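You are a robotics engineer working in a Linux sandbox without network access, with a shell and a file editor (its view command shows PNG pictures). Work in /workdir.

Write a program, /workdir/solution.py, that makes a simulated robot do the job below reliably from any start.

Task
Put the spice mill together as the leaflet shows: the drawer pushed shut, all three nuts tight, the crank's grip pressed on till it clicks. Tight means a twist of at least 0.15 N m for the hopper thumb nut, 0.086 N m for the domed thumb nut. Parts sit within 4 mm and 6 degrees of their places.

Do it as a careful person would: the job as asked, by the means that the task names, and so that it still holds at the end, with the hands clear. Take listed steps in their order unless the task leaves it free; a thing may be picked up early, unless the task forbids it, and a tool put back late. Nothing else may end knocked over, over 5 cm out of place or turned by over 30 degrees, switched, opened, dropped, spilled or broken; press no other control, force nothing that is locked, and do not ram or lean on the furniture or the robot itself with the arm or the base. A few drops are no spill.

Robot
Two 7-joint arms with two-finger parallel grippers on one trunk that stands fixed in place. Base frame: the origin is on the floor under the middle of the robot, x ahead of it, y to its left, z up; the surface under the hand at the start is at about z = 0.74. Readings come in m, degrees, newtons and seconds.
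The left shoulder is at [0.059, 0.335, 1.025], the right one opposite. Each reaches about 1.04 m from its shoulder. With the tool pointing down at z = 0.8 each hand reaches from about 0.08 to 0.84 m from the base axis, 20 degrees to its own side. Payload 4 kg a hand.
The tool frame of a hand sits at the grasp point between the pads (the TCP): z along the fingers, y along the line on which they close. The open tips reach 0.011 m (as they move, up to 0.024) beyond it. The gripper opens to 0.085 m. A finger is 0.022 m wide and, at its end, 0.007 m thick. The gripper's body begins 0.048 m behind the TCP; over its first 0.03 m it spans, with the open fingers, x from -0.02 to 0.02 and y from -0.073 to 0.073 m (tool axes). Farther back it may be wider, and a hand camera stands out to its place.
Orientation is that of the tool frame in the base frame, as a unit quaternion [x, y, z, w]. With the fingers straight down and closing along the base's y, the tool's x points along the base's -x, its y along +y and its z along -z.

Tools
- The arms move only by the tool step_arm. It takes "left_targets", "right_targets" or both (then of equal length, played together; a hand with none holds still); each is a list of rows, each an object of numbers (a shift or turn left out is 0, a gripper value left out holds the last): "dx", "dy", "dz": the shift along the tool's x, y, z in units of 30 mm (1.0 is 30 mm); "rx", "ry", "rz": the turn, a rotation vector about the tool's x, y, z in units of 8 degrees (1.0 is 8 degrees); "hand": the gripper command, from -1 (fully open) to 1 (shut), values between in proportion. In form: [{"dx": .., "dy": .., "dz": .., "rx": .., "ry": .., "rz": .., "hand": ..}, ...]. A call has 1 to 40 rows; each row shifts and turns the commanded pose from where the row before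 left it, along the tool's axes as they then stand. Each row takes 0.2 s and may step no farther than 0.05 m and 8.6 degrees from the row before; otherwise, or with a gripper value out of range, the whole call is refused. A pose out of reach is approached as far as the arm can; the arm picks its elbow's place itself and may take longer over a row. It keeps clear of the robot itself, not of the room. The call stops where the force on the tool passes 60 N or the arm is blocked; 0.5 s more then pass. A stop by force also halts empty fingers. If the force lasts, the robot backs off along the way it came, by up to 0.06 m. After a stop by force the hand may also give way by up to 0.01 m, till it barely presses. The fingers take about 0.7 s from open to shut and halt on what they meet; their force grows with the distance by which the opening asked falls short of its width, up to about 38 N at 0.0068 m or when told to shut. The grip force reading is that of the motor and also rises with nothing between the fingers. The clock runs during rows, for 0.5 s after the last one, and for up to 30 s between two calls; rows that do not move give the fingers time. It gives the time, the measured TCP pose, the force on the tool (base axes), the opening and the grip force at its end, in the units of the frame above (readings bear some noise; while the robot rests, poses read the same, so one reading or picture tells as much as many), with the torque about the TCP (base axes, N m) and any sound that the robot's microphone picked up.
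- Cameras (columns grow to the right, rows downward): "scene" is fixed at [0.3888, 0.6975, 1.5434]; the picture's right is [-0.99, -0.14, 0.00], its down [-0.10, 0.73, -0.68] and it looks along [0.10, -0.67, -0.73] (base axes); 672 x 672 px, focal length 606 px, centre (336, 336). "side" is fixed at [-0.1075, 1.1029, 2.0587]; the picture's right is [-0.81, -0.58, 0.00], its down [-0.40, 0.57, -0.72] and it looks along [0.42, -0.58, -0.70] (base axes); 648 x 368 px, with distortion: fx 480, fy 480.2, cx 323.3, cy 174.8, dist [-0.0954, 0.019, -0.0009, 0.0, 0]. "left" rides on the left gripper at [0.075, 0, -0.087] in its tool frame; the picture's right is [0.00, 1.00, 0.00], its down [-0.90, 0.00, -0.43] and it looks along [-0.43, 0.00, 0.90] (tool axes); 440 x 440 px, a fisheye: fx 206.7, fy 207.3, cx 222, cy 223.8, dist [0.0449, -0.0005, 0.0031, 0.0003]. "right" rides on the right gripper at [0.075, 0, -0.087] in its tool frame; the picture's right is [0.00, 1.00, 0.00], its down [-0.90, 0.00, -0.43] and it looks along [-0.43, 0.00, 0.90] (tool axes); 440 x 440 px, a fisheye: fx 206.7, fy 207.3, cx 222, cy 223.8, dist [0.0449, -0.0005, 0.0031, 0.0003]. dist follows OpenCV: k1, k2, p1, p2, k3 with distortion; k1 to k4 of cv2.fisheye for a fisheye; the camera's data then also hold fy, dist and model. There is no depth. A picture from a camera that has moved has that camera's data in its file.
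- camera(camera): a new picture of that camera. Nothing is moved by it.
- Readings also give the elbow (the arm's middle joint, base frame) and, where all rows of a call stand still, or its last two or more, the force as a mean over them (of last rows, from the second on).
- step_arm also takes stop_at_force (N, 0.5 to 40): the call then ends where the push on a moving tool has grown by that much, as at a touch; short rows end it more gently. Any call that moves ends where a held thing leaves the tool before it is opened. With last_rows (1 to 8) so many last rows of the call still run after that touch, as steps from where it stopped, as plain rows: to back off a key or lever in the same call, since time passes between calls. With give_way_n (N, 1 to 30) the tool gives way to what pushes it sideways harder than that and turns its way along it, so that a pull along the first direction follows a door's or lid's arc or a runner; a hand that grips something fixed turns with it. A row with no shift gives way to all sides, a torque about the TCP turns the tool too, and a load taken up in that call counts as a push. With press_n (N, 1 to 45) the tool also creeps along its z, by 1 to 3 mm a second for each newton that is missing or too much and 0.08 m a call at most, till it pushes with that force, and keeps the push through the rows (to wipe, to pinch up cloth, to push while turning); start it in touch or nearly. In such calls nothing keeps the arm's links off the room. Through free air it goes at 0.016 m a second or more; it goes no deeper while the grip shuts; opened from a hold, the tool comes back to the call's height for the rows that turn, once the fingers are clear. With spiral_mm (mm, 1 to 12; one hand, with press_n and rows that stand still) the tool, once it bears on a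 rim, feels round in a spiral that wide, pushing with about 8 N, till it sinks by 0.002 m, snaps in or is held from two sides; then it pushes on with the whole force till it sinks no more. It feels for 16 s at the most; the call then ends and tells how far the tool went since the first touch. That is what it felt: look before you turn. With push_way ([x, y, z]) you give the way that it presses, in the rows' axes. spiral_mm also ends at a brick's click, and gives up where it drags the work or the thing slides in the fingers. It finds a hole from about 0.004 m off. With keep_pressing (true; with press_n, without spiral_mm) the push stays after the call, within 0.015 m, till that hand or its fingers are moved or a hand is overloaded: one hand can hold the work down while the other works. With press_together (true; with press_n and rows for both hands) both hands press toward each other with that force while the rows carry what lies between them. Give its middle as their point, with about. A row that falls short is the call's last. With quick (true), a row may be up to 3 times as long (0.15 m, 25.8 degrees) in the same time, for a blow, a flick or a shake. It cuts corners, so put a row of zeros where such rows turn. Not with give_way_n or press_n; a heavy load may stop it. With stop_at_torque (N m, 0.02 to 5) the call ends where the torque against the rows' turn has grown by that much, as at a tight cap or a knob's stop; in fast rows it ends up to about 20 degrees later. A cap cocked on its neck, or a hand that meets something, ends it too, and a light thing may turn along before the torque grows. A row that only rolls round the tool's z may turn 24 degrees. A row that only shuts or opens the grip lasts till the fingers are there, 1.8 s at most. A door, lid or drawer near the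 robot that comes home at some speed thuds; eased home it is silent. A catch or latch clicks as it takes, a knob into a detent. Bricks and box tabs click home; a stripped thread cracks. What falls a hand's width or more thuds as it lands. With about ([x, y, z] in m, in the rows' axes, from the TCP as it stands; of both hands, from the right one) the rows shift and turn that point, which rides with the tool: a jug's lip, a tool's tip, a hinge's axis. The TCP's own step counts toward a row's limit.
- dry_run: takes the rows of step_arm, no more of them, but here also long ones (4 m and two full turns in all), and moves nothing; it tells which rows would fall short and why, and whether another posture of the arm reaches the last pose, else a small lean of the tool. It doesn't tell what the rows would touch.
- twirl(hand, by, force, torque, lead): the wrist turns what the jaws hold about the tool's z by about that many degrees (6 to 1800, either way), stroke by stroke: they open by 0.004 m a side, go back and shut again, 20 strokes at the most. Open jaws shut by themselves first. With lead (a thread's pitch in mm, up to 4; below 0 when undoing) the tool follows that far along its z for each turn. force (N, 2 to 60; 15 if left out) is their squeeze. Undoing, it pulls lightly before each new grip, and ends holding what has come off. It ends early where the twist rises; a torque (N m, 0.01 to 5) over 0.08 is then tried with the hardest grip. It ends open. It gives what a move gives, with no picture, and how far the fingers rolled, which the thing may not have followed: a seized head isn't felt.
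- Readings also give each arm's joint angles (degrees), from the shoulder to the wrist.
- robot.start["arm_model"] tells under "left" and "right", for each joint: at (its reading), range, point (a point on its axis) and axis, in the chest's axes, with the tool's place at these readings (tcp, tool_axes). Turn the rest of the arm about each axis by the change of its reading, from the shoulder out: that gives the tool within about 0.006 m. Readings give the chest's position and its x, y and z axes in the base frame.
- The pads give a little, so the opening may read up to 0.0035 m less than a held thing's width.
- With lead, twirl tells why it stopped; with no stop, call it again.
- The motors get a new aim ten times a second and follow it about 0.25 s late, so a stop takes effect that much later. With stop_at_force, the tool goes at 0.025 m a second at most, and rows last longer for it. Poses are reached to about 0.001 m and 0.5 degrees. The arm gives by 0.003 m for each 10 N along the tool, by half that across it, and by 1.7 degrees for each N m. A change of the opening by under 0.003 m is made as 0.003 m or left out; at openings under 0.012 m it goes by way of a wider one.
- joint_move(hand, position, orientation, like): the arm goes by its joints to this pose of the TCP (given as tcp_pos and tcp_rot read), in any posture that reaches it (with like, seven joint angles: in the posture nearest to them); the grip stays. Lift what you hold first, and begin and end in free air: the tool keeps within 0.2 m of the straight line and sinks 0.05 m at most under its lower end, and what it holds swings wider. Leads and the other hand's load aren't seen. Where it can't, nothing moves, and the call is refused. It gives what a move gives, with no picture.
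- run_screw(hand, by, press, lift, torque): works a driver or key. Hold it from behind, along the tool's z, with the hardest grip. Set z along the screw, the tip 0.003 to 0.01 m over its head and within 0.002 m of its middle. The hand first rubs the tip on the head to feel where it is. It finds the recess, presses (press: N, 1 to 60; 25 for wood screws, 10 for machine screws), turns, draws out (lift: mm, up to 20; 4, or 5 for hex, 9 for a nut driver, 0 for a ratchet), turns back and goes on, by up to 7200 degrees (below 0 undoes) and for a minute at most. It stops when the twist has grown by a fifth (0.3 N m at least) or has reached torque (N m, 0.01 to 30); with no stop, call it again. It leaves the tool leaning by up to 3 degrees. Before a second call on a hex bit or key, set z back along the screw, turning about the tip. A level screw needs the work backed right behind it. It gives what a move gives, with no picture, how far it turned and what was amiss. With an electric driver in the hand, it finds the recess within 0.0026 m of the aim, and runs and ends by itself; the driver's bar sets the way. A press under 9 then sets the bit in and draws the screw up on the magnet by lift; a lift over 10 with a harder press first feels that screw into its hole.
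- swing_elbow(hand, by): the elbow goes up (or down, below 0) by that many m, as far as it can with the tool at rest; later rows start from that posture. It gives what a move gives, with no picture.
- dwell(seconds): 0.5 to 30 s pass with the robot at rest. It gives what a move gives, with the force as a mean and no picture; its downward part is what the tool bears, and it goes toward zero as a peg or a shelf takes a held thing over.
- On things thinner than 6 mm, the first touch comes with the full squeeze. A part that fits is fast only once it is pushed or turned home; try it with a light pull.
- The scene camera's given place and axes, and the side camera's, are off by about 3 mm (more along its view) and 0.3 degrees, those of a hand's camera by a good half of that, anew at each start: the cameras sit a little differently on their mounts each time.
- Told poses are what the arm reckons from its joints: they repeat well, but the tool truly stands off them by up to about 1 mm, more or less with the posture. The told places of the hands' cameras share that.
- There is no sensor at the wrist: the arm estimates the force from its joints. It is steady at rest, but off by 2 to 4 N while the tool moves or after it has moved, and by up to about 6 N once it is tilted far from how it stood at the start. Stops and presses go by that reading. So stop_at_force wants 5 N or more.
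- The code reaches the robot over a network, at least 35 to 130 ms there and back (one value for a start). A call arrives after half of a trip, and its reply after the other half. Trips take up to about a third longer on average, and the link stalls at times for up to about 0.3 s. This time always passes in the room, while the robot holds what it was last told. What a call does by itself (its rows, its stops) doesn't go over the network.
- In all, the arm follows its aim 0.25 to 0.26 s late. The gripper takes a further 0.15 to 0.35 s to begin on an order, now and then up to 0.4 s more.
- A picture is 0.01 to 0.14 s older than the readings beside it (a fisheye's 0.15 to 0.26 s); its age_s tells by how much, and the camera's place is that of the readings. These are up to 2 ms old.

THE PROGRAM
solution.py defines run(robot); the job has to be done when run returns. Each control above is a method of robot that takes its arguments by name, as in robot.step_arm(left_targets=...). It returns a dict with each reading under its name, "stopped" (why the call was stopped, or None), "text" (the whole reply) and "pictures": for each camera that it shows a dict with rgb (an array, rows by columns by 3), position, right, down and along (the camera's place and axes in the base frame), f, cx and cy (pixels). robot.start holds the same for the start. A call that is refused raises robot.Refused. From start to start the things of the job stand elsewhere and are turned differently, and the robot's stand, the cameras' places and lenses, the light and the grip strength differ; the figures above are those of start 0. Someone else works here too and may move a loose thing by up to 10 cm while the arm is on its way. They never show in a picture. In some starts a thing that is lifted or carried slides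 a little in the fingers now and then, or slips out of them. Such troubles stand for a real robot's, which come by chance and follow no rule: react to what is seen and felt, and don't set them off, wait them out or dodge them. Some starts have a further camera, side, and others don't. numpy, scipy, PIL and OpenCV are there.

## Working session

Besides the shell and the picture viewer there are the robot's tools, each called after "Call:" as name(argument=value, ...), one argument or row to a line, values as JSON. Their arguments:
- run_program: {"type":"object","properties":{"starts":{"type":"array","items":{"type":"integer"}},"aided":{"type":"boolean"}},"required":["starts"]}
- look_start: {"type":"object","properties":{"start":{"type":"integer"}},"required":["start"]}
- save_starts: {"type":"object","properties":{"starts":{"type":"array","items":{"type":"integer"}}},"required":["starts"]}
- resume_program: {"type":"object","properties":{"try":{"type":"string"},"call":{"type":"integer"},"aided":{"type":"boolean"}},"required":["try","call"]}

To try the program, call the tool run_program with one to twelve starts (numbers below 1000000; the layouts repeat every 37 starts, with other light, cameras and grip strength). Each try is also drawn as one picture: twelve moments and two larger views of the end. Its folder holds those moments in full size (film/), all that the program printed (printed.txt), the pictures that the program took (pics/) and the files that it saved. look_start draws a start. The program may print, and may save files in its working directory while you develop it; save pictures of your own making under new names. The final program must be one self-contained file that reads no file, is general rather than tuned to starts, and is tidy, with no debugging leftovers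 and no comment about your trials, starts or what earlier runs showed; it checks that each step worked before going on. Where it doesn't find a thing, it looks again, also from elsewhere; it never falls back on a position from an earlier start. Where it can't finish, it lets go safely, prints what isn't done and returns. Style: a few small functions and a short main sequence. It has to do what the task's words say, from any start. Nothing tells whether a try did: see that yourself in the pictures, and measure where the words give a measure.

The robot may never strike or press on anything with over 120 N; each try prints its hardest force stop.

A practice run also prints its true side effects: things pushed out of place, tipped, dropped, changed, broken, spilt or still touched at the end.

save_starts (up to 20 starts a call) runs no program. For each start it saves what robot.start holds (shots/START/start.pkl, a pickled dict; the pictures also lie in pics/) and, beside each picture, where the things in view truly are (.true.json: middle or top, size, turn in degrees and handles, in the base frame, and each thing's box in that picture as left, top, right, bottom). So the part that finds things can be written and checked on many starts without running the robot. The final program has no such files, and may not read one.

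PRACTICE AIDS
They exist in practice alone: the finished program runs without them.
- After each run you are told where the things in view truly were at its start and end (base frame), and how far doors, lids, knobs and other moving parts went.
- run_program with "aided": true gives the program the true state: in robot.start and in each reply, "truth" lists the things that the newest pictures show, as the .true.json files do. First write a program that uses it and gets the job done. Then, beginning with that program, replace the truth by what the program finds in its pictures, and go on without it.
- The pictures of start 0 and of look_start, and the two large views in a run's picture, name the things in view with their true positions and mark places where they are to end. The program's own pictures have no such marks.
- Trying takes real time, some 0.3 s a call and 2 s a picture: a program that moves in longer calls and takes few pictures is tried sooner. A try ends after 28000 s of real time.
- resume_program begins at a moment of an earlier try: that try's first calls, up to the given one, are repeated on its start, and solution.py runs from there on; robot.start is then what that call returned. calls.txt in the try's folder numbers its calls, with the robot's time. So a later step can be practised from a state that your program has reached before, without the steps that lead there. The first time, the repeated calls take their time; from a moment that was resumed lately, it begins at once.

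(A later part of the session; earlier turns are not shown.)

```bash
cd /workdir; for s in 0 2 9 12 14 20 25; do echo "== $s"; grep -E "LAY|FOUND|UPRIGHT|RESULT|TROUBLE|closer (crank|hopper)|pick (crank|hopper)" runs/049_start$s/log.txt | cut -c1-150; done
```

```text
== 0
[116 204s] TROUBLE the domed nut slipped out of the fingers ['place_case', 'set_aside', 'put_down', 'go', 'follow', 'check_load']
[202 337s] TROUBLE the domed nut slipped out of the fingers ['place_case', 'set_aside', 'put_down', 'go', 'follow', 'check_load']
[281 446s] TROUBLE the first nut slipped out of the fingers ['place_case', 'set_aside', 'put_down', 'go', 'follow', 'check_load']
[364 580s] TROUBLE the first nut slipped out of the fingers ['place_case', 'set_aside', 'put_down', 'go', 'follow', 'check_load']
[364 580s] LAY crank (80, 90) up 56 lean 80 [461.5  41.9 818.6]
[364 580s] pick crank left [460.6   3.8 760. ] yaw -95.9 tilt 0.0
[446 718s] closer crank [481.6  35.3 752. ] yaw -177.9 tilt 0.0 0.81 err [-0.6 -1.4 -0.2] tilt 0 dyaw 0.1
[463 765s] FOUND crank tilt 0
[463 765s] UPRIGHT crank
[463 765s] RESULT crank True
[463 765s] LAY hopper (78, 90) up 26 lean 78 [ 430.2 -137.2  807.9]
[463 765s] pick hopper right [ 629.1 -165.7  752. ] yaw 83.6 tilt 0.0
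[544 892s] closer hopper [ 427.5 -130.7  752. ] yaw 31.3 tilt 0.0 0.80 err [-0.4 -0.3  0.3] tilt 0 dyaw 0.3
[544 892s] FOUND hopper tilt 0
[544 892s] UPRIGHT hopper
[544 892s] RESULT hopper True
== 2
[132 234s] LAY crank (108, 180) up 4 lean 63 [466.3 -87.3 770.4]
[132 234s] pick crank left [463.4  17.9 760. ] yaw -89.9 tilt 0.0
[209 353s] closer crank [449.3 -12.5 752. ] yaw 26.3 tilt 0.0 0.74 err [ 0.   0.3 -0.2] tilt 0 dyaw 0.3
[209 353s] FOUND crank tilt 0
[209 353s] UPRIGHT crank
[209 353s] RESULT crank True
[209 353s] LAY hopper (78, 90) up 3 lean 23 [516.2 -89.3 785.1]
[209 353s] pick hopper right [611.1 -88.5 752. ] yaw 172.5 tilt 0.0
[291 483s] closer hopper [518.5 -83.7 782. ] yaw 88.7 tilt 78.8 to 1 0.69 err [0.2 1.  0.5] tilt 78 dyaw -0.3
[291 483s] FOUND hopper tilt 79
[291 483s] pick hopper right [518.5 -83.7 782. ] yaw 88.7 tilt 78.8 to 1
[315 526s] UPRIGHT hopper
[315 526s] RESULT hopper True
== 9
[130 236s] LAY crank (80, 90) up 44 lean 80 [ 405.9 -103.6  806.6]
[130 236s] pick crank left [ 429.5 -149.9  760. ] yaw -89.9 tilt 0.0
[211 376s] closer hopper [ 587.6 -315.9  752. ] yaw 126.5 tilt 0.0 0.61 err [ 0.2 -0.8  0.3] tilt 0 dyaw 0.5
[230 421s] closer crank [419.2 -93.7 755.2] yaw -95.9 tilt 7.9 to 100 0.67 err [0.9 0.  1.5] tilt 7 dyaw 0.1
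[230 421s] FOUND crank tilt 8
[230 421s] pick crank left [419.2 -93.7 755.2] yaw -95.9 tilt 7.9 to 100
[258 475s] UPRIGHT crank
[258 475s] RESULT crank True
[258 475s] LAY hopper (78, 90) up 34 lean 78 [ 561.3 -256.6  815.9]
[258 475s] pick hopper right [ 587.6 -315.9  752. ] yaw 126.5 tilt 0.0
[344 603s] closer hopper [ 405.5 -398.8  771.1] yaw 64.7 tilt 78.1 to -27 0.71 err [ 1.3 -0.5  1. ] tilt 78 dyaw 0.7
[344 603s] FOUND hopper tilt 78
[344 603s] pick hopper right [ 405.5 -398.8  771.1] yaw 64.7 tilt 78.1 to -27
[369 653s] UPRIGHT hopper
[369 653s] RESULT hopper True
== 12
[216 348s] LAY crank (80, 90) up 64 lean 80 [535.1   6.8 826.6]
[216 348s] pick crank left [460.8  11.2 760. ] yaw -87.2 tilt 0.0
[294 475s] closer crank [525.6  19.5 752. ] yaw -54.4 tilt 0.0 0.74 err [ 0.3 -0.7 -0.2] tilt 0 dyaw -0.4
[294 475s] FOUND crank tilt 0
[294 475s] UPRIGHT crank
[294 475s] RESULT crank True
[294 475s] LAY hopper (78, 90) up 3 lean 23 [ 408.3 -112.8  785.1]
[294 475s] pick hopper left [690.7 -78.1 752. ] yaw 103.1 tilt 0.0
[376 608s] closer hopper [ 411.7 -107.1  782.7] yaw 89.2 tilt 78.9 to 2 0.56 err [0.4 0.9 1.1] tilt 78 dyaw 0.2
[376 608s] FOUND hopper tilt 79
[376 608s] pick hopper left [ 411.7 -107.1  782.7] yaw 89.2 tilt 78.9 to 2
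[405 674s] UPRIGHT hopper
[405 674s] RESULT hopper True
== 14
[93 159s] LAY crank (108, 180) up 4 lean 63 [591.9  38.5 770.4]
[93 159s] pick crank right [489.5   9.3 760. ] yaw -86.3 tilt 0.0
[177 292s] closer crank [ 375.8 -330.2  752.4] yaw 80.6 tilt 174.4 to 90 0.73 err [-0.2  0.2  0.7] tilt 175 dyaw -0.4
[177 292s] FOUND crank tilt 174
[177 292s] pick crank right [ 375.8 -330.2  752.4] yaw 80.6 tilt 174.4 to 90
[202 341s] pick crank left [ 465.3 -102.2  764.6] yaw 20.0 tilt 174.7 to 20
[287 476s] closer crank [630.5  83.  752. ] yaw -122.3 tilt 0.0 0.78 err [ 0.1 -0.8 -0.2] tilt 0 dyaw -0.3
[287 476s] FOUND crank tilt 0
[287 476s] UPRIGHT crank
[287 476s] RESULT crank True
[287 476s] LAY hopper (78, 90) up 3 lean 23 [ 494.1 -141.3  785.1]
[287 476s] pick hopper right [ 599.1 -154.   752. ] yaw -173.8 tilt 0.0
[367 600s] closer hopper [ 498.6 -138.3  782. ] yaw -179.9 tilt 79.0 to 88 0.61 err [-0.6  0.4  0.5] tilt 78 dyaw 0.1
[367 600s] FOUND hopper tilt 79
[367 600s] pick hopper right [ 498.6 -138.3  782. ] yaw -179.9 tilt 79.0 to 88
[392 661s] UPRIGHT hopper
[392 661s] RESULT hopper True
== 20
[110 198s] LAY crank (108, 180) up 4 lean 63 [518.4 -16.2 770.4]
[110 198s] pick crank right [453.4  -7.7 760. ] yaw -94.5 tilt 0.0
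[231 414s] closer crank [775.4 175.2 750.3] yaw -84.2 tilt 94.6 to 6 0.38 err [527.4 151.3 738.9] tilt 0 dyaw 167.8
[282 509s] FOUND crank tilt 95
[345 615s] closer hopper [700.5 104.8 752. ] yaw 94.7 tilt 0.0 0.81 err [-1.8  1.   0.3] tilt 0 dyaw -0.3
[414 760s] closer crank None 0.33 
[475 874s] closer crank [775.5 175.1 749.8] yaw -84.3 tilt 94.4 to 6 0.38 err [527.4 151.1 738.4] tilt 0 dyaw 167.7
[511 955s] FOUND crank tilt 94
[511 955s] RESULT crank False
[511 955s] LAY hopper (78, 90) up 26 lean 78 [575.3 -51.7 807.9]
[511 955s] pick hopper left [700.6 105.  752. ] yaw 95.6 tilt 0.0
[591 1086s] closer hopper [578.7 -41.8 752. ] yaw 147.9 tilt 0.0 0.76 err [-0.7  0.1  0.3] tilt 0 dyaw -0.1
[646 1227s] closer crank None 0.37 
[682 1307s] FOUND hopper tilt 0
[682 1307s] UPRIGHT hopper
[682 1307s] RESULT hopper True
== 25
[115 206s] LAY crank (108, 180) up 4 lean 63 [471.5 -65.  770.4]
[115 206s] pick crank right [ 456.1 -103.5  760. ] yaw -91.0 tilt 0.0
[201 349s] closer crank [ 357.9 -380.3  740. ] yaw -67.7 tilt 0.0 0.76 err [-0.9 -0.2 -0.2] tilt 0 dyaw 0.3
[201 349s] FOUND crank tilt 0
[201 349s] UPRIGHT crank
[201 349s] RESULT crank True
[201 349s] LAY hopper (78, 90) up 34 lean 78 [ 556.8 -212.   815.9]
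[201 349s] pick hopper right [ 612.  -271.9  752. ] yaw 91.5 tilt 0.0
[282 489s] closer hopper [ 535.9 -203.2  752. ] yaw 58.4 tilt 0.0 0.80 err [-1.2  0.2  0.3] tilt 0 dyaw 0.4
[282 489s] FOUND hopper tilt 0
[282 489s] UPRIGHT hopper
[282 489s] RESULT hopper True
```

```bash
cd /workdir && /tmp/L 049_start0 60 370 | grep -vE "confirm (case|hopper|grip|crank|ring|spindle|drawer)" | cut -c1-190 | head -60; /tmp/C 049_start0 106 117 | cut -c1-330
```

```text
[62 81s] search case [663.9 123.8 752. ] yaw -104.3 tilt 0.0 0.79 err [ 0.2 -0.6  0.4] tilt 0 dyaw 179.7 
[62 81s] search drawer [685.9 338.8 752. ] yaw -3.5 tilt 0.0 0.71 err [0.7 0.2 0.1] tilt 0 dyaw -0.5 
[62 81s] search hopper [ 629.2 -165.8  752. ] yaw 83.6 tilt 0.0 0.79 err [-1.   0.5  0.3] tilt 0 dyaw -0.4 
[62 81s] search grip [ 521.5 -108.   761.1] yaw -68.2 tilt 79.0 to -68 0.80 err [-0.7 -0.6 -0.6] tilt 78 yaw 111.0 
[62 81s] search domed nut [491.6 160.2 752. ] yaw -0.0 tilt 0.0 0.82 err [-0.2 -0.7  0.7] tilt 0 yaw -119.0 
[62 81s] search crank [460.8   3.8 760. ] yaw -95.8 tilt 0.0 0.76 err [-0.3 -0.2 -0.2] tilt 0 dyaw 0.2 
[62 81s] search ring [623.8   6.3 752. ] yaw -0.3 tilt 0.0 0.85 err [ 0.  -0.5 -0.1] tilt 0 yaw 91.0 
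[62 81s] search spindle [600.4 377.7 752. ] yaw 0.0 tilt 0.0 0.72 err [ 0.6 -0.1 -0.3] tilt 0 yaw 96.0 
[62 81s] search first nut [405.9 166.9 752. ] yaw 0.0 tilt 0.0 0.77 err [0.1 0.1 0.7] tilt 0 yaw -137.0 [array([405.9, 166.9, 752. ]), array([375.1, 108.4, 750.7])]
[62 81s] search second nut [375.1 108.4 750.7] yaw 178.7 tilt 90.0 to 174 0.67 err [-0.6 -0.9 -0.4] tilt 90 yaw -96.0 [array([375.1, 108.4, 750.7])]
[78 134s] closer first nut [406.1 166.2 752. ] yaw -0.1 tilt 0.0 0.60 err [ 0.3 -0.6  0.7] tilt 0 yaw -137.0
[94 163s] closer second nut [375.5 108.8 750.7] yaw -3.1 tilt 90.7 to 176 0.54 err [-0.2 -0.8 -0.6] tilt 90 yaw -96.0
[94 163s] STEP stand the case in reach
[100 176s] openness 0.22
[100 176s] plan_site [553.  119.7 752. ] yaw 144.2 tilt 0.0 ['domed nut'] 5s
[100 176s] plan_move domed nut right from [491.6 160.2 752. ] yaw 60.0 tilt 0.0 to [537.8 -28.5 752. ] yaw 40.0 tilt 0.0 leans 0 0 w 24 2s
[100 176s] pick domed nut right [491.6 160.2 752. ] yaw 60.0 tilt 0.0
[106 193s] confirm domed nut 0.78 moved [ 0.2 -0.1 -0. ] 0.0 err [-0.2 -0.7  0.7] tilt 0 yaw -119.0 
[108 195s] confirm domed nut 0.82 moved [ 0.1  0.  -0. ] 0.0 err [-0.2 -0.7  0.7] tilt 0 yaw -119.0 
[112 200s] in hand domed nut [-0. -0. -0.] [ 0. -0.  0.] support 0.75 75 w 24.0 err [-0.2 -0.7 -0.3] tilt 0 yaw -119.0
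[114 202s] in hand domed nut [-0. -0. -0.] [-0. -0.  0.] support 0.71 75 w 24.0 err [-0.  -0.8  0.3] tilt 0 yaw -119.0
[116 204s] TROUBLE the domed nut slipped out of the fingers ['place_case', 'set_aside', 'put_down', 'go', 'follow', 'check_load']
[160 257s] confirm first nut 0.66 moved [-0.9  0.6  0. ] 0.0 err [-0.6 -0.   0.7] tilt 0 yaw -137.0 
[160 257s] confirm second nut 0.68 moved [-0.5  0.1  0.1] 0.6 err [-0.7 -0.6 -0.4] tilt 90 yaw -96.0 
[160 257s] search domed nut [444.1 186.5 772.5] yaw 154.8 tilt 149.3 to -25 0.71 err [ 0.  -0.5  0.2] tilt 153 yaw -122.0 [array([444.1, 186.5, 772.5])]
[176 286s] closer domed nut [444.6 186.  771.1] yaw 154.8 tilt 151.9 to -25 0.77 err [ 0.1 -0.9 -1.4] tilt 153 yaw -122.0
[182 299s] openness 0.21
[182 299s] plan_site [551.7 105.9 752. ] yaw -140.8 tilt 0.0 ['domed nut'] 4s
[182 299s] plan_move domed nut left from [444.6 186.  771.1] yaw 171.7 tilt 151.9 to -25 to [ 410.2 -136.4  764. ] yaw -160.0 tilt 90.0 to -160 leans 24 40 w 24 2s
[182 299s] pick domed nut left [444.6 186.  771.1] yaw 171.7 tilt 151.9 to -25
[192 324s] confirm domed nut 0.76 moved [-0.2  0.5  0.1] 2.5 err [-0.4 -0.1 -1.5] tilt 153 yaw -122.0 
[194 326s] confirm domed nut 0.72 moved [0.1 0.  0.2] 0.8 err [-0.4  0.  -1.4] tilt 153 yaw -122.0 
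[198 331s] in hand domed nut [-0.6 -0.   0.3] [ 0.  0. -0.] support 0.60 90 w 23.6 err [-1.1  0.4 -1.4] tilt 153 yaw -122.0
[200 333s] in hand domed nut [-0.1  0.  -0.1] [0.  0.1 0. ] support 0.68 89 w 23.6 err [-1.2  0.5 -1.4] tilt 153 yaw -122.0
[202 337s] TROUBLE the domed nut slipped out of the fingers ['place_case', 'set_aside', 'put_down', 'go', 'follow', 'check_load']
[242 382s] confirm first nut 0.77 moved [ 0.6 -0.1  0. ] 0.0 err [-0.  -0.1  0.7] tilt 0 yaw -137.0 
[242 382s] confirm second nut 0.67 moved [ 0.2 -0.2  0.1] 1.1 err [-0.6 -0.8 -0.2] tilt 90 yaw -96.0 
[242 382s] search domed nut [612.6  37.2 752. ] yaw -0.1 tilt 0.0 0.64 err [-0.2 -1.6 -1.3] tilt 90 yaw 19.0 [array([612.6,  37.2, 752. ])]
[259 408s] closer domed nut [616.3  29.4 763.6] yaw -69.9 tilt 90.7 to 110 0.66 err [-0.7  0.4 -0.7] tilt 90 yaw 19.0
[265 420s] openness 0.21
[265 420s] plan_site [497.8 170.5 752. ] yaw 99.1 tilt 0.0 ['first nut'] 4s
[265 420s] plan_move first nut right from [405.8 166.7 752. ] yaw 74.9 tilt 0.0 to [537.5 -28.6 752. ] yaw 40.0 tilt 0.0 leans 0 0 w 22 2s
[265 420s] pick first nut right [405.8 166.7 752. ] yaw 74.9 tilt 0.0
[271 434s] confirm first nut 0.56 moved [ 0.1  0.5 -0. ] 0.0 err [-0.2  0.4  0.7] tilt 0 yaw -137.0 
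[273 436s] confirm first nut 0.55 moved [ 0.2  0.3 -0. ] 0.0 err [0.  0.8 0.7] tilt 0 yaw -137.0 
[277 441s] in hand first nut [-0.7  0.  -0. ] [-0.  0. -0.] support 0.61 66 w 22.1 err [-0.4  0.1 -0.3] tilt 0 yaw -137.0
[279 443s] in hand first nut [-0.  -0.  -0.1] [-0. -0.  0.] support 0.68 66 w 22.1 err [-0.   0.5  0.3] tilt 0 yaw -137.0
[281 446s] TROUBLE the first nut slipped out of the fingers ['place_case', 'set_aside', 'put_down', 'go', 'follow', 'check_load']
[325 499s] confirm domed nut 0.61 moved [-0.7 -0.4  0.4] 1.9 err [-1.1  0.1 -0.5] tilt 90 yaw 19.0 
[325 499s] confirm second nut 0.66 moved [-0.3  0.2 -0.3] 0.4 err [-0.8 -0.5 -0.5] tilt 90 yaw -96.0 
[325 499s] search first nut [438.9 147.1 752. ] yaw 0.0 tilt 0.0 0.79 err [-0.9  0.3  0.7] tilt 0 yaw -173.0 [array([438.9, 147.1, 752. ])]
[341 530s] closer first nut [439.4 146.8 752. ] yaw 0.0 tilt 0.0 0.59 err [-0.4  0.   0.7] tilt 0 yaw -173.0
[348 554s] openness 0.22
[348 554s] plan_site [498.  170.7 752. ] yaw 99.2 tilt 0.0 ['first nut'] 4s
[348 554s] plan_move first nut right from [439.4 146.8 752. ] yaw 60.0 tilt 0.0 to [538.  -28.4 752. ] yaw 40.0 tilt 0.0 leans 0 0 w 22 2s
[348 554s] pick first nut right [439.4 146.8 752. ] yaw 60.0 tilt 0.0
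[354 570s] confirm first nut 0.58 moved [0.2 0.6 0. ] 0.0 err [-0.5  0.7  0.7] tilt 0 yaw -173.0 
[356 572s] confirm first nut 0.62 moved [ 0.2  0.1 -0. ] 0.0 err [-0.3  0.8  0.7] tilt 0 yaw -173.0 
[360 576s] in hand first nut [-0.6 -0.  -0. ] [-0.  0. -0.] support 0.64 65 w 21.6 err [ 0.6  0.3 -0.3] tilt 0 yaw -173.0
[362 578s] in hand first nut [-0.   0.   5.2] [ 0.  0. -0.] support 0.15 66 w 20.4 err [-4.4  2.6 10. ] tilt 0 yaw -171.0
107 194.9 step_arm right: 3} p=[492.1 159.6 800.5] w=37.9 F=[-0.7, 0.9, 1.8]   
109 197.3 step_arm right: 5, 'stop_at_force': 7} p=[492.  160.1 778.7] w=37.9 F=[0.4, 1.6, 0.4]   
110 198.1 joint_move hand': 'right'} p=[491.9 160.1 778.9] w=37.9 F=[0.4, 1.7, 0.4]   
111 199.5 step_arm right: 1} p=[491.9 160.1 779. ] w=24.0 F=[0.2, 1.5, 0.4]   
113 201.5 step_arm right: 4} p=[492.1 160.  793.6] w=24.0 F=[0.6, -0.5, -1.7]   
115 dry 'every row is in reach'
116 203.9 step_arm right: 13} p=[491.8 160.1 856.3] w=0.0 F=[-0.2, 0.4, 0.3]  stopped in row 4 (right hand): the held thing left the tool; the commanded pose is now the m
117 205.1 step_arm right: 1} p=[492.3 160.  856.4] w=10.0 F=[0.7, 0.6, 0.3]   
```

```bash
cd /workdir && /tmp/L 049_start14 200 235 | cut -c1-190 | head -14; /tmp/C 049_start14 213 228 | cut -c1-200; /tmp/C 049_start14 104 114 | cut -c1-200
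```

```text
[202 341s] confirm crank 0.81 moved [ 0.5  0.7 -0.1] 0.3 err [0.7 0.3 0.7] tilt 175 dyaw 0.0 
[202 341s] plan_move crank left from [ 465.3 -102.2  764.6] yaw 20.0 tilt 174.7 to 20 to [600.7  38.9 842.8] yaw -120.0 tilt 73.0 to -120 leans 55 57 w 13 0s
[202 341s] pick crank left [ 465.3 -102.2  764.6] yaw 20.0 tilt 174.7 to 20
[212 361s] confirm crank 0.77 moved [-0.5 -0.5 -0.6] 0.5 err [ 0.2 -0.4 -0.2] tilt 175 dyaw -0.2 
[214 363s] confirm crank 0.78 moved [-0.  -0.1  0.1] 0.3 err [ 0.1 -0.4 -0.1] tilt 175 dyaw -0.2 
[218 368s] in hand crank [-0.5  0.   0.7] [0. 0. 0.] support 0.69 119 w 13.9 err [ 0.9 -0.1 -0.1] tilt 175 dyaw -0.2
[220 370s] in hand crank [-0.2  0.  -0.1] [0.  0.1 0. ] support 0.73 118 w 13.9 err [ 1.1 -0.5  0.4] tilt 175 dyaw -0.2
[225 381s] in hand crank [ 0.2  0.  -0.1] [ 0. -0. -0.] support 0.70 118 w 13.9 err [ 0.4 -0.9 -0.6] tilt 73 dyaw 0.7
[230 387s] confirm crank 0.37 moved [0. 0. 0.] 0.0 err [-28.3 -45.7  -0.2] tilt 0 dyaw 2.0 FAILED
213 362.9 step_arm left: 3} p=[484.9 -95.2 797.4] w=27.6 F=[0.4, 1.7, 1.5]   
215 365.3 step_arm left: 5, 'stop_at_force': 7} p=[485.  -95.5 775.3] w=27.6 F=[-1.1, 0.4, 1.8]   
216 366.2 joint_move hand': 'left'} p=[485.  -95.6 776. ] w=27.6 F=[-0.5, 1.2, 1.2]   
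217 367.6 step_arm left: 1} p=[485.1 -95.5 776.1] w=13.9 F=[0.0, -0.1, 1.4]   
219 369.6 step_arm left: 4} p=[485.3 -95.9 791.5] w=13.9 F=[-0.5, 1.1, 0.6]   
221 dry 'every row is in reach'
222 377.8 step_arm left: 28} p=[601.8  41.4 880.7] w=13.9 F=[-0.1, -2.9, -1.6]   
223 380.4 step_arm left: 2, 'stop_at_force': 10} p=[601.9  41.8 833.2] w=13.9 F=[-0.3, -1.0, -0.2]   
224 381.3 joint_move hand': 'left'} p=[601.8  41.8 833. ] w=13.9 F=[-0.4, -0.9, -0.1]   
226 382.9 step_arm left: 2} p=[602.6  42.  823.8] w=13.9 F=[-1.2, -1.5, -1.0]   
227 384.3 step_arm left: 4, 'stop_at_force': 5} p=[602.5  42.  818.5] w=13.9 F=[-0.5, -1.0, 0.9]   
228 385.5 step_arm left: 1} p=[602.2  41.8 817.4] w=23.3 F=[0.2, -2.8, 0.3]   
105 183.8 step_arm right: 5, 'stop_at_force': 7} p=[490.7  -8.  784.4] w=36.5 F=[-1.7, -0.6, 1.3]   
106 184.6 joint_move hand': 'right'} p=[490.6  -7.8 784.5] w=36.5 F=[-1.7, -0.6, 1.3]   
107 186.1 step_arm right: 1} p=[490.7  -7.9 784.7] w=22.1 F=[-1.6, -0.4, 2.1]   
109 188.1 step_arm right: 4} p=[491.1  -7.8 799.6] w=22.1 F=[-1.5, -0.6, -2.3]   
111 dry 'every row is in reach'
112 198.3 step_arm right: 34} p=[606.4  13.9 832.7] w=22.1 F=[-3.1, -1.8, -0.1]   
113 201.2 step_arm right: 3, 'stop_at_force': 10} p=[606.4  14.1 777.5] w=22.1 F=[-2.4, -1.7, 0.8]   
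114 202.0 joint_move hand': 'right'} p=[606.8  13.8 777.9] w=22.1 F=[-2.3, -1.7, 0.6]   
```

```bash
cd /workdir && for d in runs/0[2-4]*_start*; do n=$(grep -c "TROUBLE.*slipped out" $d/log.txt 2>/dev/null); p=$(grep -c "\] pick " $d/log.txt 2>/dev/null); if [ "${n:-0}" -gt 0 ]; then echo "$(basename $d) $n/$p: $(grep 'TROUBLE.*slipped out' $d/log.txt | sed 's/\[\([0-9]*\) .*TROUBLE the \(.*\) slipped.*/\2@\1/' | tr '\n' ' ')"; fi; done; ls -d runs/*_start0; for d in runs/0[3-4]*_start0; do echo $d $(grep -c "\] pick " $d/log.txt); done
```

```text
027_start0 2/25: drawer@231 drawer@537 
027_start2 1/3: drawer@111 
027_start3 1/9: case@709 
028_start2 4/22: crank@451 crank@523 crank@669 grip@867 
028_start3 1/16: ring@157 
028_start4 1/7: second nut@359 
030_start35 2/6: first nut@376 first nut@376 
030_start64 1/6: hopper@143 
030_start72 2/6: first nut@329 first nut@329 
038_start103 1/14: second nut@336 
038_start105 2/8: case@167 drawer@258 
038_start107 1/18: second nut@444 
038_start82 4/20: ring@219 spindle@439 domed nut@745 domed nut@833 
044_start113 1/15: domed nut@449 
044_start127 4/19: case@153 case@256 case@376 case@482 
047_start122 2/17: first nut@372 second nut@546 
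047_start129 2/2: drawer@110 drawer@169 
047_start133 1/3: drawer@193 
047_start136 1/14: ring@209 
047_start138 2/15: spindle@221 first nut@329 
048_start133 1/9: ring@2079 
048_start143 1/6: case@106 
048_start147 1/21: spindle@455 
048_start148 3/27: domed nut@365 ring@656 ring@793 
048_start152 2/20: ring@405 spindle@489 
048_start155 1/18: spindle@404 
049_start0 4/6: domed nut@116 domed nut@202 first nut@281 first nut@364 
runs/004_start0
runs/005_start0
runs/023_start0
runs/027_start0
runs/049_start0
runs/049_start0 6
```

```bash
cd /workdir && for b in 038 044 047 048; do echo $b $(for d in runs/${b}_start*; do s=${d##*start}; echo $((s%37)); done | sort -n | tr '\n' ' '); done; cat b; sed -n 125,165p tools/harness.py; cat tools/tr.sh
```

```text
038 0 2 3 8 16 17 21 24 26 29 31 33
044 0 1 2 4 5 6 7 9 10 16 17 19
047 11 12 13 14 15 18 20 22 23 25 27 28
048 0 2 4 7 11 18 22 30 32 34 35 36
#!/bin/bash
cd /workdir; python3 tools/build.py exp/$1.py $2
        try: return step(*a)
        except (Trouble, ROBOT.Refused) as e:
            say('TROUBLE', e, [f.name for f in traceback.extract_tb(e.__traceback__) if f.name not in ('_', '<lambda>', 'call')]); raise
    return call
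let_go, survey, stand_clear = traced(let_go), traced(survey), traced(stand_clear)
def begin(robot):
    global ROBOT
    sys.stdout = open('log.txt', 'w', buffering=1)
    ROBOT = Proxy(robot)
    d = CKPT and pickle.loads(base64.b64decode(CKPT))
    if d: ROBOT.start.update(d['start']); ROBOT.n = d['n']
    bench = Bench(ROBOT); left = list(STEPS)
    if d:
        left, bench.site = d['left'], d['site']
        for k, v in d['things'].items(): vars(bench.things[k]).update(v)
        for a in bench.arms:
            vars(a).update(d['arms'][a.name]); a.held = a.held and bench.things[a.held]; a.hold = a.hold and Hold(**a.hold)
            if a.aim is None: a.aim = a.home
    return bench, left
def steps(bench, left, until=None):
    while left and left[0] != until:
        say('STEP', left[0])
        if not carry_out(ROBOT, bench, traced(STEPS[left[0]])): say('GAVE UP', left[0]); return False
        left.pop(0); ckpt(bench, '%02d' % (len(STEPS) - len(left)), left)
    return True
def run(robot):
    bench, left = begin(robot)
    try: main(bench, left)
    except Exception: say('CRASH'); traceback.print_exc(file=sys.stdout)
    say('END')
for d in runs/$1_*; do echo "== ${d##*_}: $(grep -c STEP $d/log.txt) steps; $(grep -ho 'OFFSET [-0-9]*' $d/log.txt | tr '\n' ' ') $(grep -h TIGHT $d/log.txt | sed 's/.* //' | tr '\n' ' ')"; grep -E "TROUBLE|GAVE|CRASH" $d/log.txt | sed "s/^\[\([0-9]*\) [0-9]*s\] TROUBLE/\1/; s/'//g; s/, line, follow, check_load//" | cut -c1-150 | uniq -c -f1 | sed 's/^ *//' | head -${2:-9}; done
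```

```bash
cd /workdir && cp -r src /tmp/src_050 && ./b full
```

```text
2049 lines
```

Call:
run_program(
  starts=[169,172,174,177,178,179,180,182,183,184,188,193],
)

```text
start 169: the program ran to its end; ended at 1719 s after 709 calls; force stops 0; side effects: none; picture: runs/050_start169/film.png
truly, at the start (base frame, m): mill case middle [0.591, 0.188, 0.794], turned -93.0 degrees; mill drawer middle [0.455, 0.328, 0.774], turned -91.0 degrees; grinding ring middle [0.577, 0.473, 0.76], turned 124.0 degrees; mill spindle middle [0.713, 0.156, 0.795], turned 110.0 degrees; hopper middle [0.637, -0.004, 0.779], turned -93.0 degrees; mill crank middle [0.468, 0.026, 0.77], turned -93.0 degrees; hopper thumb nut middle [0.728, -0.038, 0.751], turned -88.0 degrees; hopper thumb nut middle [0.546, -0.124, 0.748], turned -124.0 degrees; domed thumb nut middle [0.444, 0.124, 0.762], turned -96.0 degrees; crank grip middle [0.409, -0.065, 0.765], turned 178.0 degrees; grey work board middle [0.556, 0.19, 0.75], turned -93.0 degrees
truly, at the end (base frame, m): mill case middle [0.51, 0.161, 0.794], turned -92.0 degrees; mill drawer middle [0.496, 0.162, 0.782], turned -92.0 degrees; grinding ring middle [0.51, 0.16, 0.826], turned 89.0 degrees; mill spindle middle [0.511, 0.162, 0.861], turned 65.0 degrees; hopper middle [0.51, 0.161, 0.845], turned -47.0 degrees; mill crank middle [0.528, 0.2, 0.89], turned 65.0 degrees; hopper thumb nut middle [0.457, 0.218, 0.831], turned 67.0 degrees; hopper thumb nut middle [0.563, 0.104, 0.831], turned -89.0 degrees; domed thumb nut middle [0.511, 0.162, 0.902], turned -52.0 degrees; crank grip middle [0.546, 0.239, 0.904], turned 2.0 degrees; impeller middle [0.529, -0.645, 0.758], turned -90.0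 degrees; grey work board middle [0.556, 0.19, 0.75], turned -93.0 degrees; impeller thumb nut middle [0.629, -0.59, 0.754], turned -90.0 degrees

start 172: the program ran to its end; ended at 1695 s after 665 calls; force stops 0; side effects: none; picture: runs/050_start172/film.png
truly, at the start (base frame, m): mill case middle [0.455, 0.056, 0.794], turned -180.0 degrees; mill drawer middle [0.495, 0.226, 0.774], turned 97.0 degrees; grinding ring middle [0.625, 0.192, 0.754], turned -7.0 degrees; mill spindle middle [0.671, 0.007, 0.767], turned 100.0 degrees; hopper middle [0.574, -0.153, 0.779], turned -90.0 degrees; mill crank middle [0.385, -0.144, 0.77], turned -86.0 degrees; hopper thumb nut middle [0.289, 0.107, 0.76], turned -8.0 degrees; hopper thumb nut middle [0.401, -0.061, 0.76], turned -5.0 degrees; domed thumb nut middle [0.256, -0.093, 0.751], turned -2.0 degrees; crank grip middle [0.403, -0.367, 0.753], turned -39.0 degrees; grey work board middle [0.453, 0.029, 0.75], turned -86.0 degrees; leaflet middle [0.779, -0.086, 0.873], turned -96.0 degrees
truly, at the end (base frame, m): mill case middle [0.46, 0.054, 0.794], turned -178.0 degrees; mill drawer middle [0.459, 0.068, 0.782], turned -178.0 degrees; grinding ring middle [0.46, 0.054, 0.826], turned -93.0 degrees; mill spindle middle [0.461, 0.055, 0.861], turned -127.0 degrees; hopper middle [0.461, 0.054, 0.845], turned -133.0 degrees; mill crank middle [0.489, 0.087, 0.89], turned 49.0 degrees; hopper thumb nut middle [0.513, 0.111, 0.831], turned -40.0 degrees; hopper thumb nut middle [0.407, -0.003, 0.831], turned 4.0 degrees; domed thumb nut middle [0.461, 0.055, 0.902], turned 130.0 degrees; crank grip middle [0.517, 0.119, 0.904], turned -40.0 degrees

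start 174: the program ran to its end; ended at 2168 s after 948 calls; force stops 0; side effects: none; picture: runs/050_start174/film.png
truly, at the start (base frame, m): mill case middle [0.685, 0.118, 0.794], turned 153.0 degrees; mill drawer middle [0.687, 0.389, 0.774], turned 146.0 degrees; grinding ring middle [0.527, 0.063, 0.76], turned 11.0 degrees; mill spindle middle [0.553, 0.122, 0.795], turned -85.0 degrees; hopper middle [0.671, -0.078, 0.779], turned -90.0 degrees; mill crank middle [0.501, -0.054, 0.77], turned -90.0 degrees; hopper thumb nut middle [0.759, -0.081, 0.748], turned 133.0 degrees; hopper thumb nut middle [0.42, -0.008, 0.76], turned 21.0 degrees; domed thumb nut middle [0.434, -0.129, 0.762], turned 161.0 degrees; crank grip middle [0.59, -0.182, 0.765], turned 11.0 degrees; grey work board middle [0.582, 0.113, 0.75], turned -90.0 degrees
truly, at the end (base frame, m): mill case middle [0.547, 0.125, 0.794], turned -128.0 degrees; mill drawer middle [0.536, 0.133, 0.782], turned -128.0 degrees; grinding ring middle [0.547, 0.123, 0.826], turned -9.0 degrees; mill spindle middle [0.547, 0.124, 0.861], turned -79.0 degrees; hopper middle [0.547, 0.124, 0.845], turned -83.0 degrees; mill crank middle [0.539, 0.166, 0.89], turned 100.0 degrees; hopper thumb nut middle [0.557, 0.047, 0.831], turned 163.0 degrees; hopper thumb nut middle [0.538, 0.202, 0.831], turned 39.0 degrees; domed thumb nut middle [0.547, 0.125, 0.902], turned 126.0 degrees; crank grip middle [0.532, 0.208, 0.904], turned -147.0 degrees

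start 177: the program ran to its end; ended at 1942 s after 841 calls; force stops 0; side effects: none; picture: runs/050_start177/film.png
truly, at the start (base frame, m): mill case middle [0.407, 0.019, 0.794], turned 5.0 degrees; mill drawer middle [0.391, 0.226, 0.774], turned 146.0 degrees; grinding ring middle [0.662, 0.136, 0.754], turned -59.0 degrees; mill spindle middle [0.531, 0.249, 0.795], turned -179.0 degrees; hopper middle [0.625, -0.207, 0.779], turned -84.0 degrees; mill crank middle [0.401, -0.145, 0.77], turned -89.0 degrees; hopper thumb nut middle [0.373, -0.329, 0.748], turned 25.0 degrees; hopper thumb nut middle [0.343, -0.31, 0.748], turned -76.0 degrees; domed thumb nut middle [0.471, -0.125, 0.762], turned 116.0 degrees; crank grip middle [0.451, -0.329, 0.753], turned 58.0 degrees; grey work board middle [0.48, 0.023, 0.75], turned -89.0 degrees
truly, at the end (base frame, m): mill case middle [0.397, 0.036, 0.794], turned 73.0 degrees; mill drawer middle [0.41, 0.032, 0.782], turned 73.0 degrees; grinding ring middle [0.396, 0.036, 0.826], turned -77.0 degrees; mill spindle middle [0.397, 0.035, 0.861], turned 28.0 degrees; hopper middle [0.397, 0.036, 0.845], turned -62.0 degrees; mill crank middle [0.418, -0.001, 0.89], turned -60.0 degrees; hopper thumb nut middle [0.36, 0.105, 0.831], turned 77.0 degrees; hopper thumb nut middle [0.434, -0.033, 0.831], turned 25.0 degrees; domed thumb nut middle [0.397, 0.035, 0.902], turned 64.0 degrees; crank grip middle [0.44, -0.038, 0.904], turned -55.0 degrees

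start 178: the program ran to its end; ended at 1579 s after 625 calls; force stops 0; side effects: none; picture: runs/050_start178/film.png
truly, at the start (base frame, m): mill case middle [0.563, 0.018, 0.794], turned -106.0 degrees; mill drawer middle [0.346, 0.154, 0.774], turned -49.0 degrees; grinding ring middle [0.524, 0.248, 0.76], turned -69.0 degrees; mill spindle middle [0.599, 0.212, 0.795], turned 151.0 degrees; hopper middle [0.541, -0.212, 0.779], turned -89.0 degrees; mill crank middle [0.351, -0.151, 0.77], turned -92.0 degrees; hopper thumb nut middle [0.461, -0.148, 0.76], turned -94.0 degrees; hopper thumb nut middle [0.38, -0.374, 0.748], turned -146.0 degrees; domed thumb nut middle [0.438, 0.033, 0.762], turned 158.0 degrees; crank grip middle [0.249, -0.351, 0.752], turned -24.0 degrees; grey work board middle [0.437, 0.013, 0.75], turned -92.0 degrees
truly, at the end (base frame, m): mill case middle [0.531, 0.011, 0.794], turned -107.0 degrees; mill drawer middle [0.518, 0.016, 0.782], turned -107.0 degrees; grinding ring middle [0.531, 0.011, 0.826], turned -85.0 degrees; mill spindle middle [0.532, 0.01, 0.861], turned 129.0 degrees; hopper middle [0.531, 0.01, 0.845], turned -62.0 degrees; mill crank middle [0.557, -0.024, 0.89], turned -54.0 degrees; hopper thumb nut middle [0.495, 0.08, 0.831], turned -100.0 degrees; hopper thumb nut middle [0.567, -0.058, 0.831], turned -154.0 degrees; domed thumb nut middle [0.532, 0.01, 0.902], turned 66.0 degrees; crank grip middle [0.582, -0.059, 0.904], turned -156.0 degrees

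start 179: the program ran to its end; ended at 1847 s after 743 calls; force stops 0; side effects: none; picture: runs/050_start179/film.png
truly, at the start (base frame, m): mill case middle [0.5, 0.218, 0.794], turned 82.0 degrees; mill drawer middle [0.465, 0.401, 0.774], turned 100.0 degrees; grinding ring middle [0.6, 0.429, 0.76], turned -10.0 degrees; mill spindle middle [0.691, 0.299, 0.795], turned 128.0 degrees; hopper middle [0.676, 0.01, 0.779], turned -91.0 degrees; mill crank middle [0.504, 0.067, 0.77], turned -91.0 degrees; hopper thumb nut middle [0.44, -0.016, 0.76], turned 8.0 degrees; hopper thumb nut middle [0.631, 0.187, 0.76], turned 86.0 degrees; domed thumb nut middle [0.551, -0.091, 0.751], turned -29.0 degrees; crank grip middle [0.425, -0.083, 0.752], turned -85.0 degrees; grey work board middle [0.587, 0.233, 0.75], turned -91.0 degrees
truly, at the end (base frame, m): mill case middle [0.615, 0.031, 0.794], turned -32.0 degrees; mill drawer middle [0.607, 0.019, 0.782], turned -32.0 degrees; grinding ring middle [0.615, 0.031, 0.826], turned -91.0 degrees; mill spindle middle [0.615, 0.03, 0.861], turned 101.0 degrees; hopper middle [0.616, 0.03, 0.845], turned 13.0 degrees; mill crank middle [0.626, -0.011, 0.89], turned -76.0 degrees; hopper thumb nut middle [0.539, 0.013, 0.831], turned -26.0 degrees; hopper thumb nut middle [0.691, 0.049, 0.831], turned 90.0 degrees; domed thumb nut middle [0.616, 0.03, 0.902], turned -78.0 degrees; crank grip middle [0.636, -0.053, 0.904], turned -54.0 degrees; impeller middle [0.579, -0.595, 0.758], turned -90.0 degrees; grey work board middle [0.587, 0.233, 0.75], turned -91.0 degrees

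start 180: the program ran to its end; ended at 1646 s after 645 calls; force stops 0; side effects: none; picture: runs/050_start180/film.png
truly, at the start (base frame, m): mill case middle [0.587, 0.014, 0.794], turned -95.0 degrees; mill drawer middle [0.466, 0.255, 0.774], turned 134.0 degrees; grinding ring middle [0.606, 0.18, 0.76], turned -53.0 degrees; mill spindle middle [0.618, 0.243, 0.795], turned 28.0 degrees; hopper middle [0.625, -0.18, 0.779], turned -95.0 degrees; mill crank middle [0.458, -0.142, 0.77], turned -95.0 degrees; hopper thumb nut middle [0.482, -0.013, 0.76], turned 82.0 degrees; hopper thumb nut middle [0.733, -0.186, 0.751], turned -97.0 degrees; domed thumb nut middle [0.376, 0.053, 0.75], turned -93.0 degrees; crank grip middle [0.519, -0.253, 0.765], turned -79.0 degrees; grey work board middle [0.552, 0.017, 0.75], turned -95.0 degrees
truly, at the end (base frame, m): mill case middle [0.576, 0.06, 0.794], turned -128.0 degrees; mill drawer middle [0.566, 0.069, 0.782], turned -128.0 degrees; grinding ring middle [0.576, 0.06, 0.826], turned 13.0 degrees; mill spindle middle [0.576, 0.059, 0.861], turned 8.0 degrees; hopper middle [0.576, 0.06, 0.845], turned -83.0 degrees; mill crank middle [0.581, 0.017, 0.89], turned -83.0 degrees; hopper thumb nut middle [0.586, -0.018, 0.831], turned 143.0 degrees; hopper thumb nut middle [0.567, 0.137, 0.831], turned 7.0 degrees; domed thumb nut middle [0.576, 0.059, 0.902], turned -24.0 degrees; crank grip middle [0.586, -0.025, 0.904], turned -151.0 degrees; impeller middle [0.529, -0.695, 0.758], turned -90.0 degrees

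start 182: the program ran to its end; ended at 1779 s after 757 calls; force stops 0; side effects: none; picture: runs/050_start182/film.png
truly, at the start (base frame, m): mill case middle [0.581, 0.12, 0.794], turned -5.0 degrees; mill drawer middle [0.49, 0.371, 0.774], turned -162.0 degrees; grinding ring middle [0.461, 0.151, 0.76], turned 116.0 degrees; mill spindle middle [0.66, 0.29, 0.795], turned 47.0 degrees; hopper middle [0.704, -0.07, 0.779], turned 117.0 degrees; mill crank middle [0.486, -0.042, 0.77], turned -90.0 degrees; hopper thumb nut middle [0.445, -0.113, 0.76], turned -86.0 degrees; hopper thumb nut middle [0.793, 0.076, 0.748], turned 45.0 degrees; domed thumb nut middle [0.668, -0.203, 0.75], turned 170.0 degrees; crank grip middle [0.494, -0.204, 0.753], turned 155.0 degrees; grey work board middle [0.566, 0.124, 0.75], turned -90.0 degrees
truly, at the end (base frame, m): mill case middle [0.548, 0.066, 0.794], turned 142.0 degrees; mill drawer middle [0.556, 0.077, 0.782], turned 142.0 degrees; grinding ring middle [0.548, 0.065, 0.826], turned 123.0 degrees; mill spindle middle [0.547, 0.066, 0.861], turned 15.0 degrees; hopper middle [0.548, 0.065, 0.845], turned 7.0 degrees; mill crank middle [0.54, 0.108, 0.89], turned 99.0 degrees; hopper thumb nut middle [0.47, 0.056, 0.831], turned -102.0 degrees; hopper thumb nut middle [0.625, 0.076, 0.831], turned -41.0 degrees; domed thumb nut middle [0.547, 0.066, 0.902], turned 125.0 degrees; crank grip middle [0.533, 0.15, 0.904], turned -35.0 degrees; impeller middle [0.579, -0.645, 0.758], turned -90.0 degrees

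start 183: the program ran to its end; ended at 1677 s after 641 calls; force stops 0; side effects: none; picture: runs/050_start183/film.png
truly, at the start (base frame, m): mill case middle [0.474, -0.006, 0.794], turned -87.0 degrees; mill drawer middle [0.344, 0.167, 0.774], turned 33.0 degrees; grinding ring middle [0.54, 0.309, 0.756], turned 105.0 degrees; mill spindle middle [0.476, 0.134, 0.795], turned 99.0 degrees; hopper middle [0.54, -0.193, 0.779], turned -87.0 degrees; mill crank middle [0.369, -0.18, 0.77], turned -87.0 degrees; hopper thumb nut middle [0.324, -0.225, 0.76], turned 41.0 degrees; hopper thumb nut middle [0.38, -0.353, 0.748], turned -160.0 degrees; domed thumb nut middle [0.441, -0.297, 0.762], turned 103.0 degrees; crank grip middle [0.626, -0.031, 0.752], turned 12.0 degrees; grey work board middle [0.439, -0.008, 0.75], turned -87.0 degrees; leaflet middle [0.766, -0.142, 0.873], turned -87.0 degrees
truly, at the end (base frame, m): mill case middle [0.482, -0.005, 0.794], turned -93.0 degrees; mill drawer middle [0.467, -0.004, 0.782], turned -93.0 degrees; grinding ring middle [0.482, -0.005, 0.826], turned -80.0 degrees; mill spindle middle [0.483, -0.006, 0.861], turned 50.0 degrees; hopper middle [0.483, -0.005, 0.845], turned -48.0 degrees; mill crank middle [0.513, -0.035, 0.89], turned -43.0 degrees; hopper thumb nut middle [0.534, -0.063, 0.831], turned 16.0 degrees; hopper thumb nut middle [0.429, 0.052, 0.831], turned -151.0 degrees; domed thumb nut middle [0.483, -0.006, 0.902], turned 63.0 degrees; crank grip middle [0.545, -0.065, 0.904], turned 171.0 degrees

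start 184: the program ran to its end; ended at 1591 s after 616 calls; force stops 0; side effects: none; picture: runs/050_start184/film.png
truly, at the start (base frame, m): mill case middle [0.621, 0.085, 0.794], turned -88.0 degrees; mill drawer middle [0.465, 0.155, 0.774], turned 175.0 degrees; grinding ring middle [0.758, 0.132, 0.757], turned 153.0 degrees; mill spindle middle [0.675, 0.271, 0.795], turned 12.0 degrees; hopper middle [0.72, -0.151, 0.779], turned -106.0 degrees; mill crank middle [0.511, -0.085, 0.77], turned -88.0 degrees; hopper thumb nut middle [0.41, -0.051, 0.748], turned -53.0 degrees; hopper thumb nut middle [0.565, -0.333, 0.748], turned -168.0 degrees; domed thumb nut middle [0.575, -0.105, 0.762], turned 63.0 degrees; crank grip middle [0.485, -0.248, 0.753], turned -150.0 degrees; grey work board middle [0.586, 0.084, 0.75], turned -88.0 degrees
truly, at the end (base frame, m): mill case middle [0.617, 0.036, 0.794], turned -150.0 degrees; mill drawer middle [0.61, 0.049, 0.782], turned -150.0 degrees; grinding ring middle [0.617, 0.036, 0.826], turned 37.0 degrees; mill spindle middle [0.617, 0.038, 0.861], turned -15.0 degrees; hopper middle [0.617, 0.037, 0.845], turned -106.0 degrees; mill crank middle [0.627, 0.078, 0.89], turned 76.0 degrees; hopper thumb nut middle [0.637, 0.112, 0.831], turned -102.0 degrees; hopper thumb nut middle [0.596, -0.039, 0.831], turned -180.0 degrees; domed thumb nut middle [0.617, 0.038, 0.902], turned 4.0 degrees; crank grip middle [0.638, 0.12, 0.904], turned 85.0 degrees

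start 188: the program ran to its end; ended at 1945 s after 785 calls; force stops 0; side effects: none; picture: runs/050_start188/film.png
truly, at the start (base frame, m): mill case middle [0.514, -0.008, 0.794], turned -22.0 degrees; mill drawer middle [0.466, 0.163, 0.774], turned -102.0 degrees; grinding ring middle [0.781, 0.219, 0.754], turned 158.0 degrees; mill spindle middle [0.688, 0.036, 0.795], turned -145.0 degrees; hopper middle [0.746, -0.092, 0.779], turned -102.0 degrees; mill crank middle [0.512, -0.179, 0.77], turned -91.0 degrees; hopper thumb nut middle [0.43, -0.179, 0.76], turned -97.0 degrees; hopper thumb nut middle [0.782, -0.228, 0.748], turned 108.0 degrees; domed thumb nut middle [0.563, -0.372, 0.75], turned 18.0 degrees; crank grip middle [0.43, -0.13, 0.765], turned -169.0 degrees; grey work board middle [0.594, -0.014, 0.75], turned -91.0 degrees
truly, at the end (base frame, m): mill case middle [0.554, -0.01, 0.794], turned -79.0 degrees; mill drawer middle [0.541, -0.013, 0.782], turned -79.0 degrees; grinding ring middle [0.554, -0.01, 0.826], turned 88.0 degrees; mill spindle middle [0.555, -0.01, 0.861], turned 150.0 degrees; hopper middle [0.554, -0.01, 0.845], turned -34.0 degrees; mill crank middle [0.576, 0.027, 0.89], turned 60.0 degrees; hopper thumb nut middle [0.619, -0.053, 0.831], turned -92.0 degrees; hopper thumb nut middle [0.49, 0.034, 0.831], turned 147.0 degrees; domed thumb nut middle [0.555, -0.009, 0.903], turned -14.0 degrees; crank grip middle [0.598, 0.064, 0.903], turned 161.0 degrees

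start 193: the program ran to its end; ended at 1898 s after 799 calls; force stops 0; side effects: none; picture: runs/050_start193/film.png
truly, at the start (base frame, m): mill case middle [0.557, 0.076, 0.794], turned -89.0 degrees; mill drawer middle [0.512, 0.35, 0.774], turned 69.0 degrees; grinding ring middle [0.54, 0.237, 0.76], turned -162.0 degrees; mill spindle middle [0.735, 0.11, 0.748], turned 85.0 degrees; hopper middle [0.489, -0.258, 0.773], turned -173.0 degrees; mill crank middle [0.446, -0.093, 0.77], turned -89.0 degrees; hopper thumb nut middle [0.39, 0.125, 0.76], turned 57.0 degrees; hopper thumb nut middle [0.363, -0.167, 0.76], turned 131.0 degrees; domed thumb nut middle [0.689, -0.168, 0.762], turned 110.0 degrees; crank grip middle [0.454, 0.038, 0.765], turned -27.0 degrees; grey work board middle [0.522, 0.076, 0.75], turned -89.0 degrees
truly, at the end (base frame, m): mill case middle [0.618, 0.003, 0.794], turned -136.0 degrees; mill drawer middle [0.609, 0.013, 0.782], turned -136.0 degrees; grinding ring middle [0.618, 0.002, 0.826], turned -177.0 degrees; mill spindle middle [0.618, 0.003, 0.861], turned 0.0 degrees; hopper middle [0.619, 0.003, 0.845], turned -91.0 degrees; mill crank middle [0.615, 0.045, 0.89], turned 94.0 degrees; hopper thumb nut middle [0.617, -0.075, 0.831], turned -13.0 degrees; hopper thumb nut middle [0.62, 0.081, 0.831], turned 143.0 degrees; domed thumb nut middle [0.618, 0.003, 0.902], turned 65.0 degrees; crank grip middle [0.612, 0.088, 0.904], turned 161.0 degrees; impeller middle [0.529, -0.695, 0.758], turned -90.0 degrees
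```

```bash
cd /workdir; bash tools/tr.sh 050; grep -h "LEFT" runs/050_*/log.txt | sed 's/.*LEFT/LEFT/' | sort | uniq -c; cat runs/050_start169/printed.txt | tail -5; ls runs/050_start169 | grep -v "^v0\|^ck"
```

```text
== start169: 13 steps;  2132 2122 2177 
== start172: 13 steps;  2142 2095 2183 
== start174: 13 steps;  2143 2143 2199 
1 224 the case slipped out of the fingers [place_case, put_down, go, follow, check_load]
1 483 the hopper slipped out of the fingers [mount, lower, go, follow, check_load]
== start177: 13 steps;  2137 2133 2206 
2 259 the spindle slipped out of the fingers [mount, lower, go, follow, check_load]
== start178: 13 steps;  2138 2155 2177 
1 504 the fingers met something at the grip [fit_grip, mount, fetch, set_aside, pick, come_down]
== start179: 13 steps;  2105 2133 2177 
1 140 the domed nut is not where it was [place_case, set_aside, pick, come_down, sight]
== start180: 13 steps;  2134 2114 2198 
== start182: 13 steps;  2136 2116 2183 
1 192 the drawer did not go into the case [insert_drawer]
== start183: 13 steps;  2116 2138 2187 
1 299 the case is not where it was [fit_nut, mount, leave, sight]
== start184: 13 steps;  2123 2121 2197 
== start188: 13 steps;  2135 2146 2180 
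1 673 it found no way there; nothing moved [fit_grip, mount, fetch, set_aside, put_down, go, settle, _answer]
== start193: 13 steps;  2118 2147 2192 
1 272 the spindle is not where it was [mount, fetch, set_aside, put_down, sight]
     12 LEFT []
calllog.txt
calls.txt
film
film.png
log.txt
pics
printed.txt
solution.py
```

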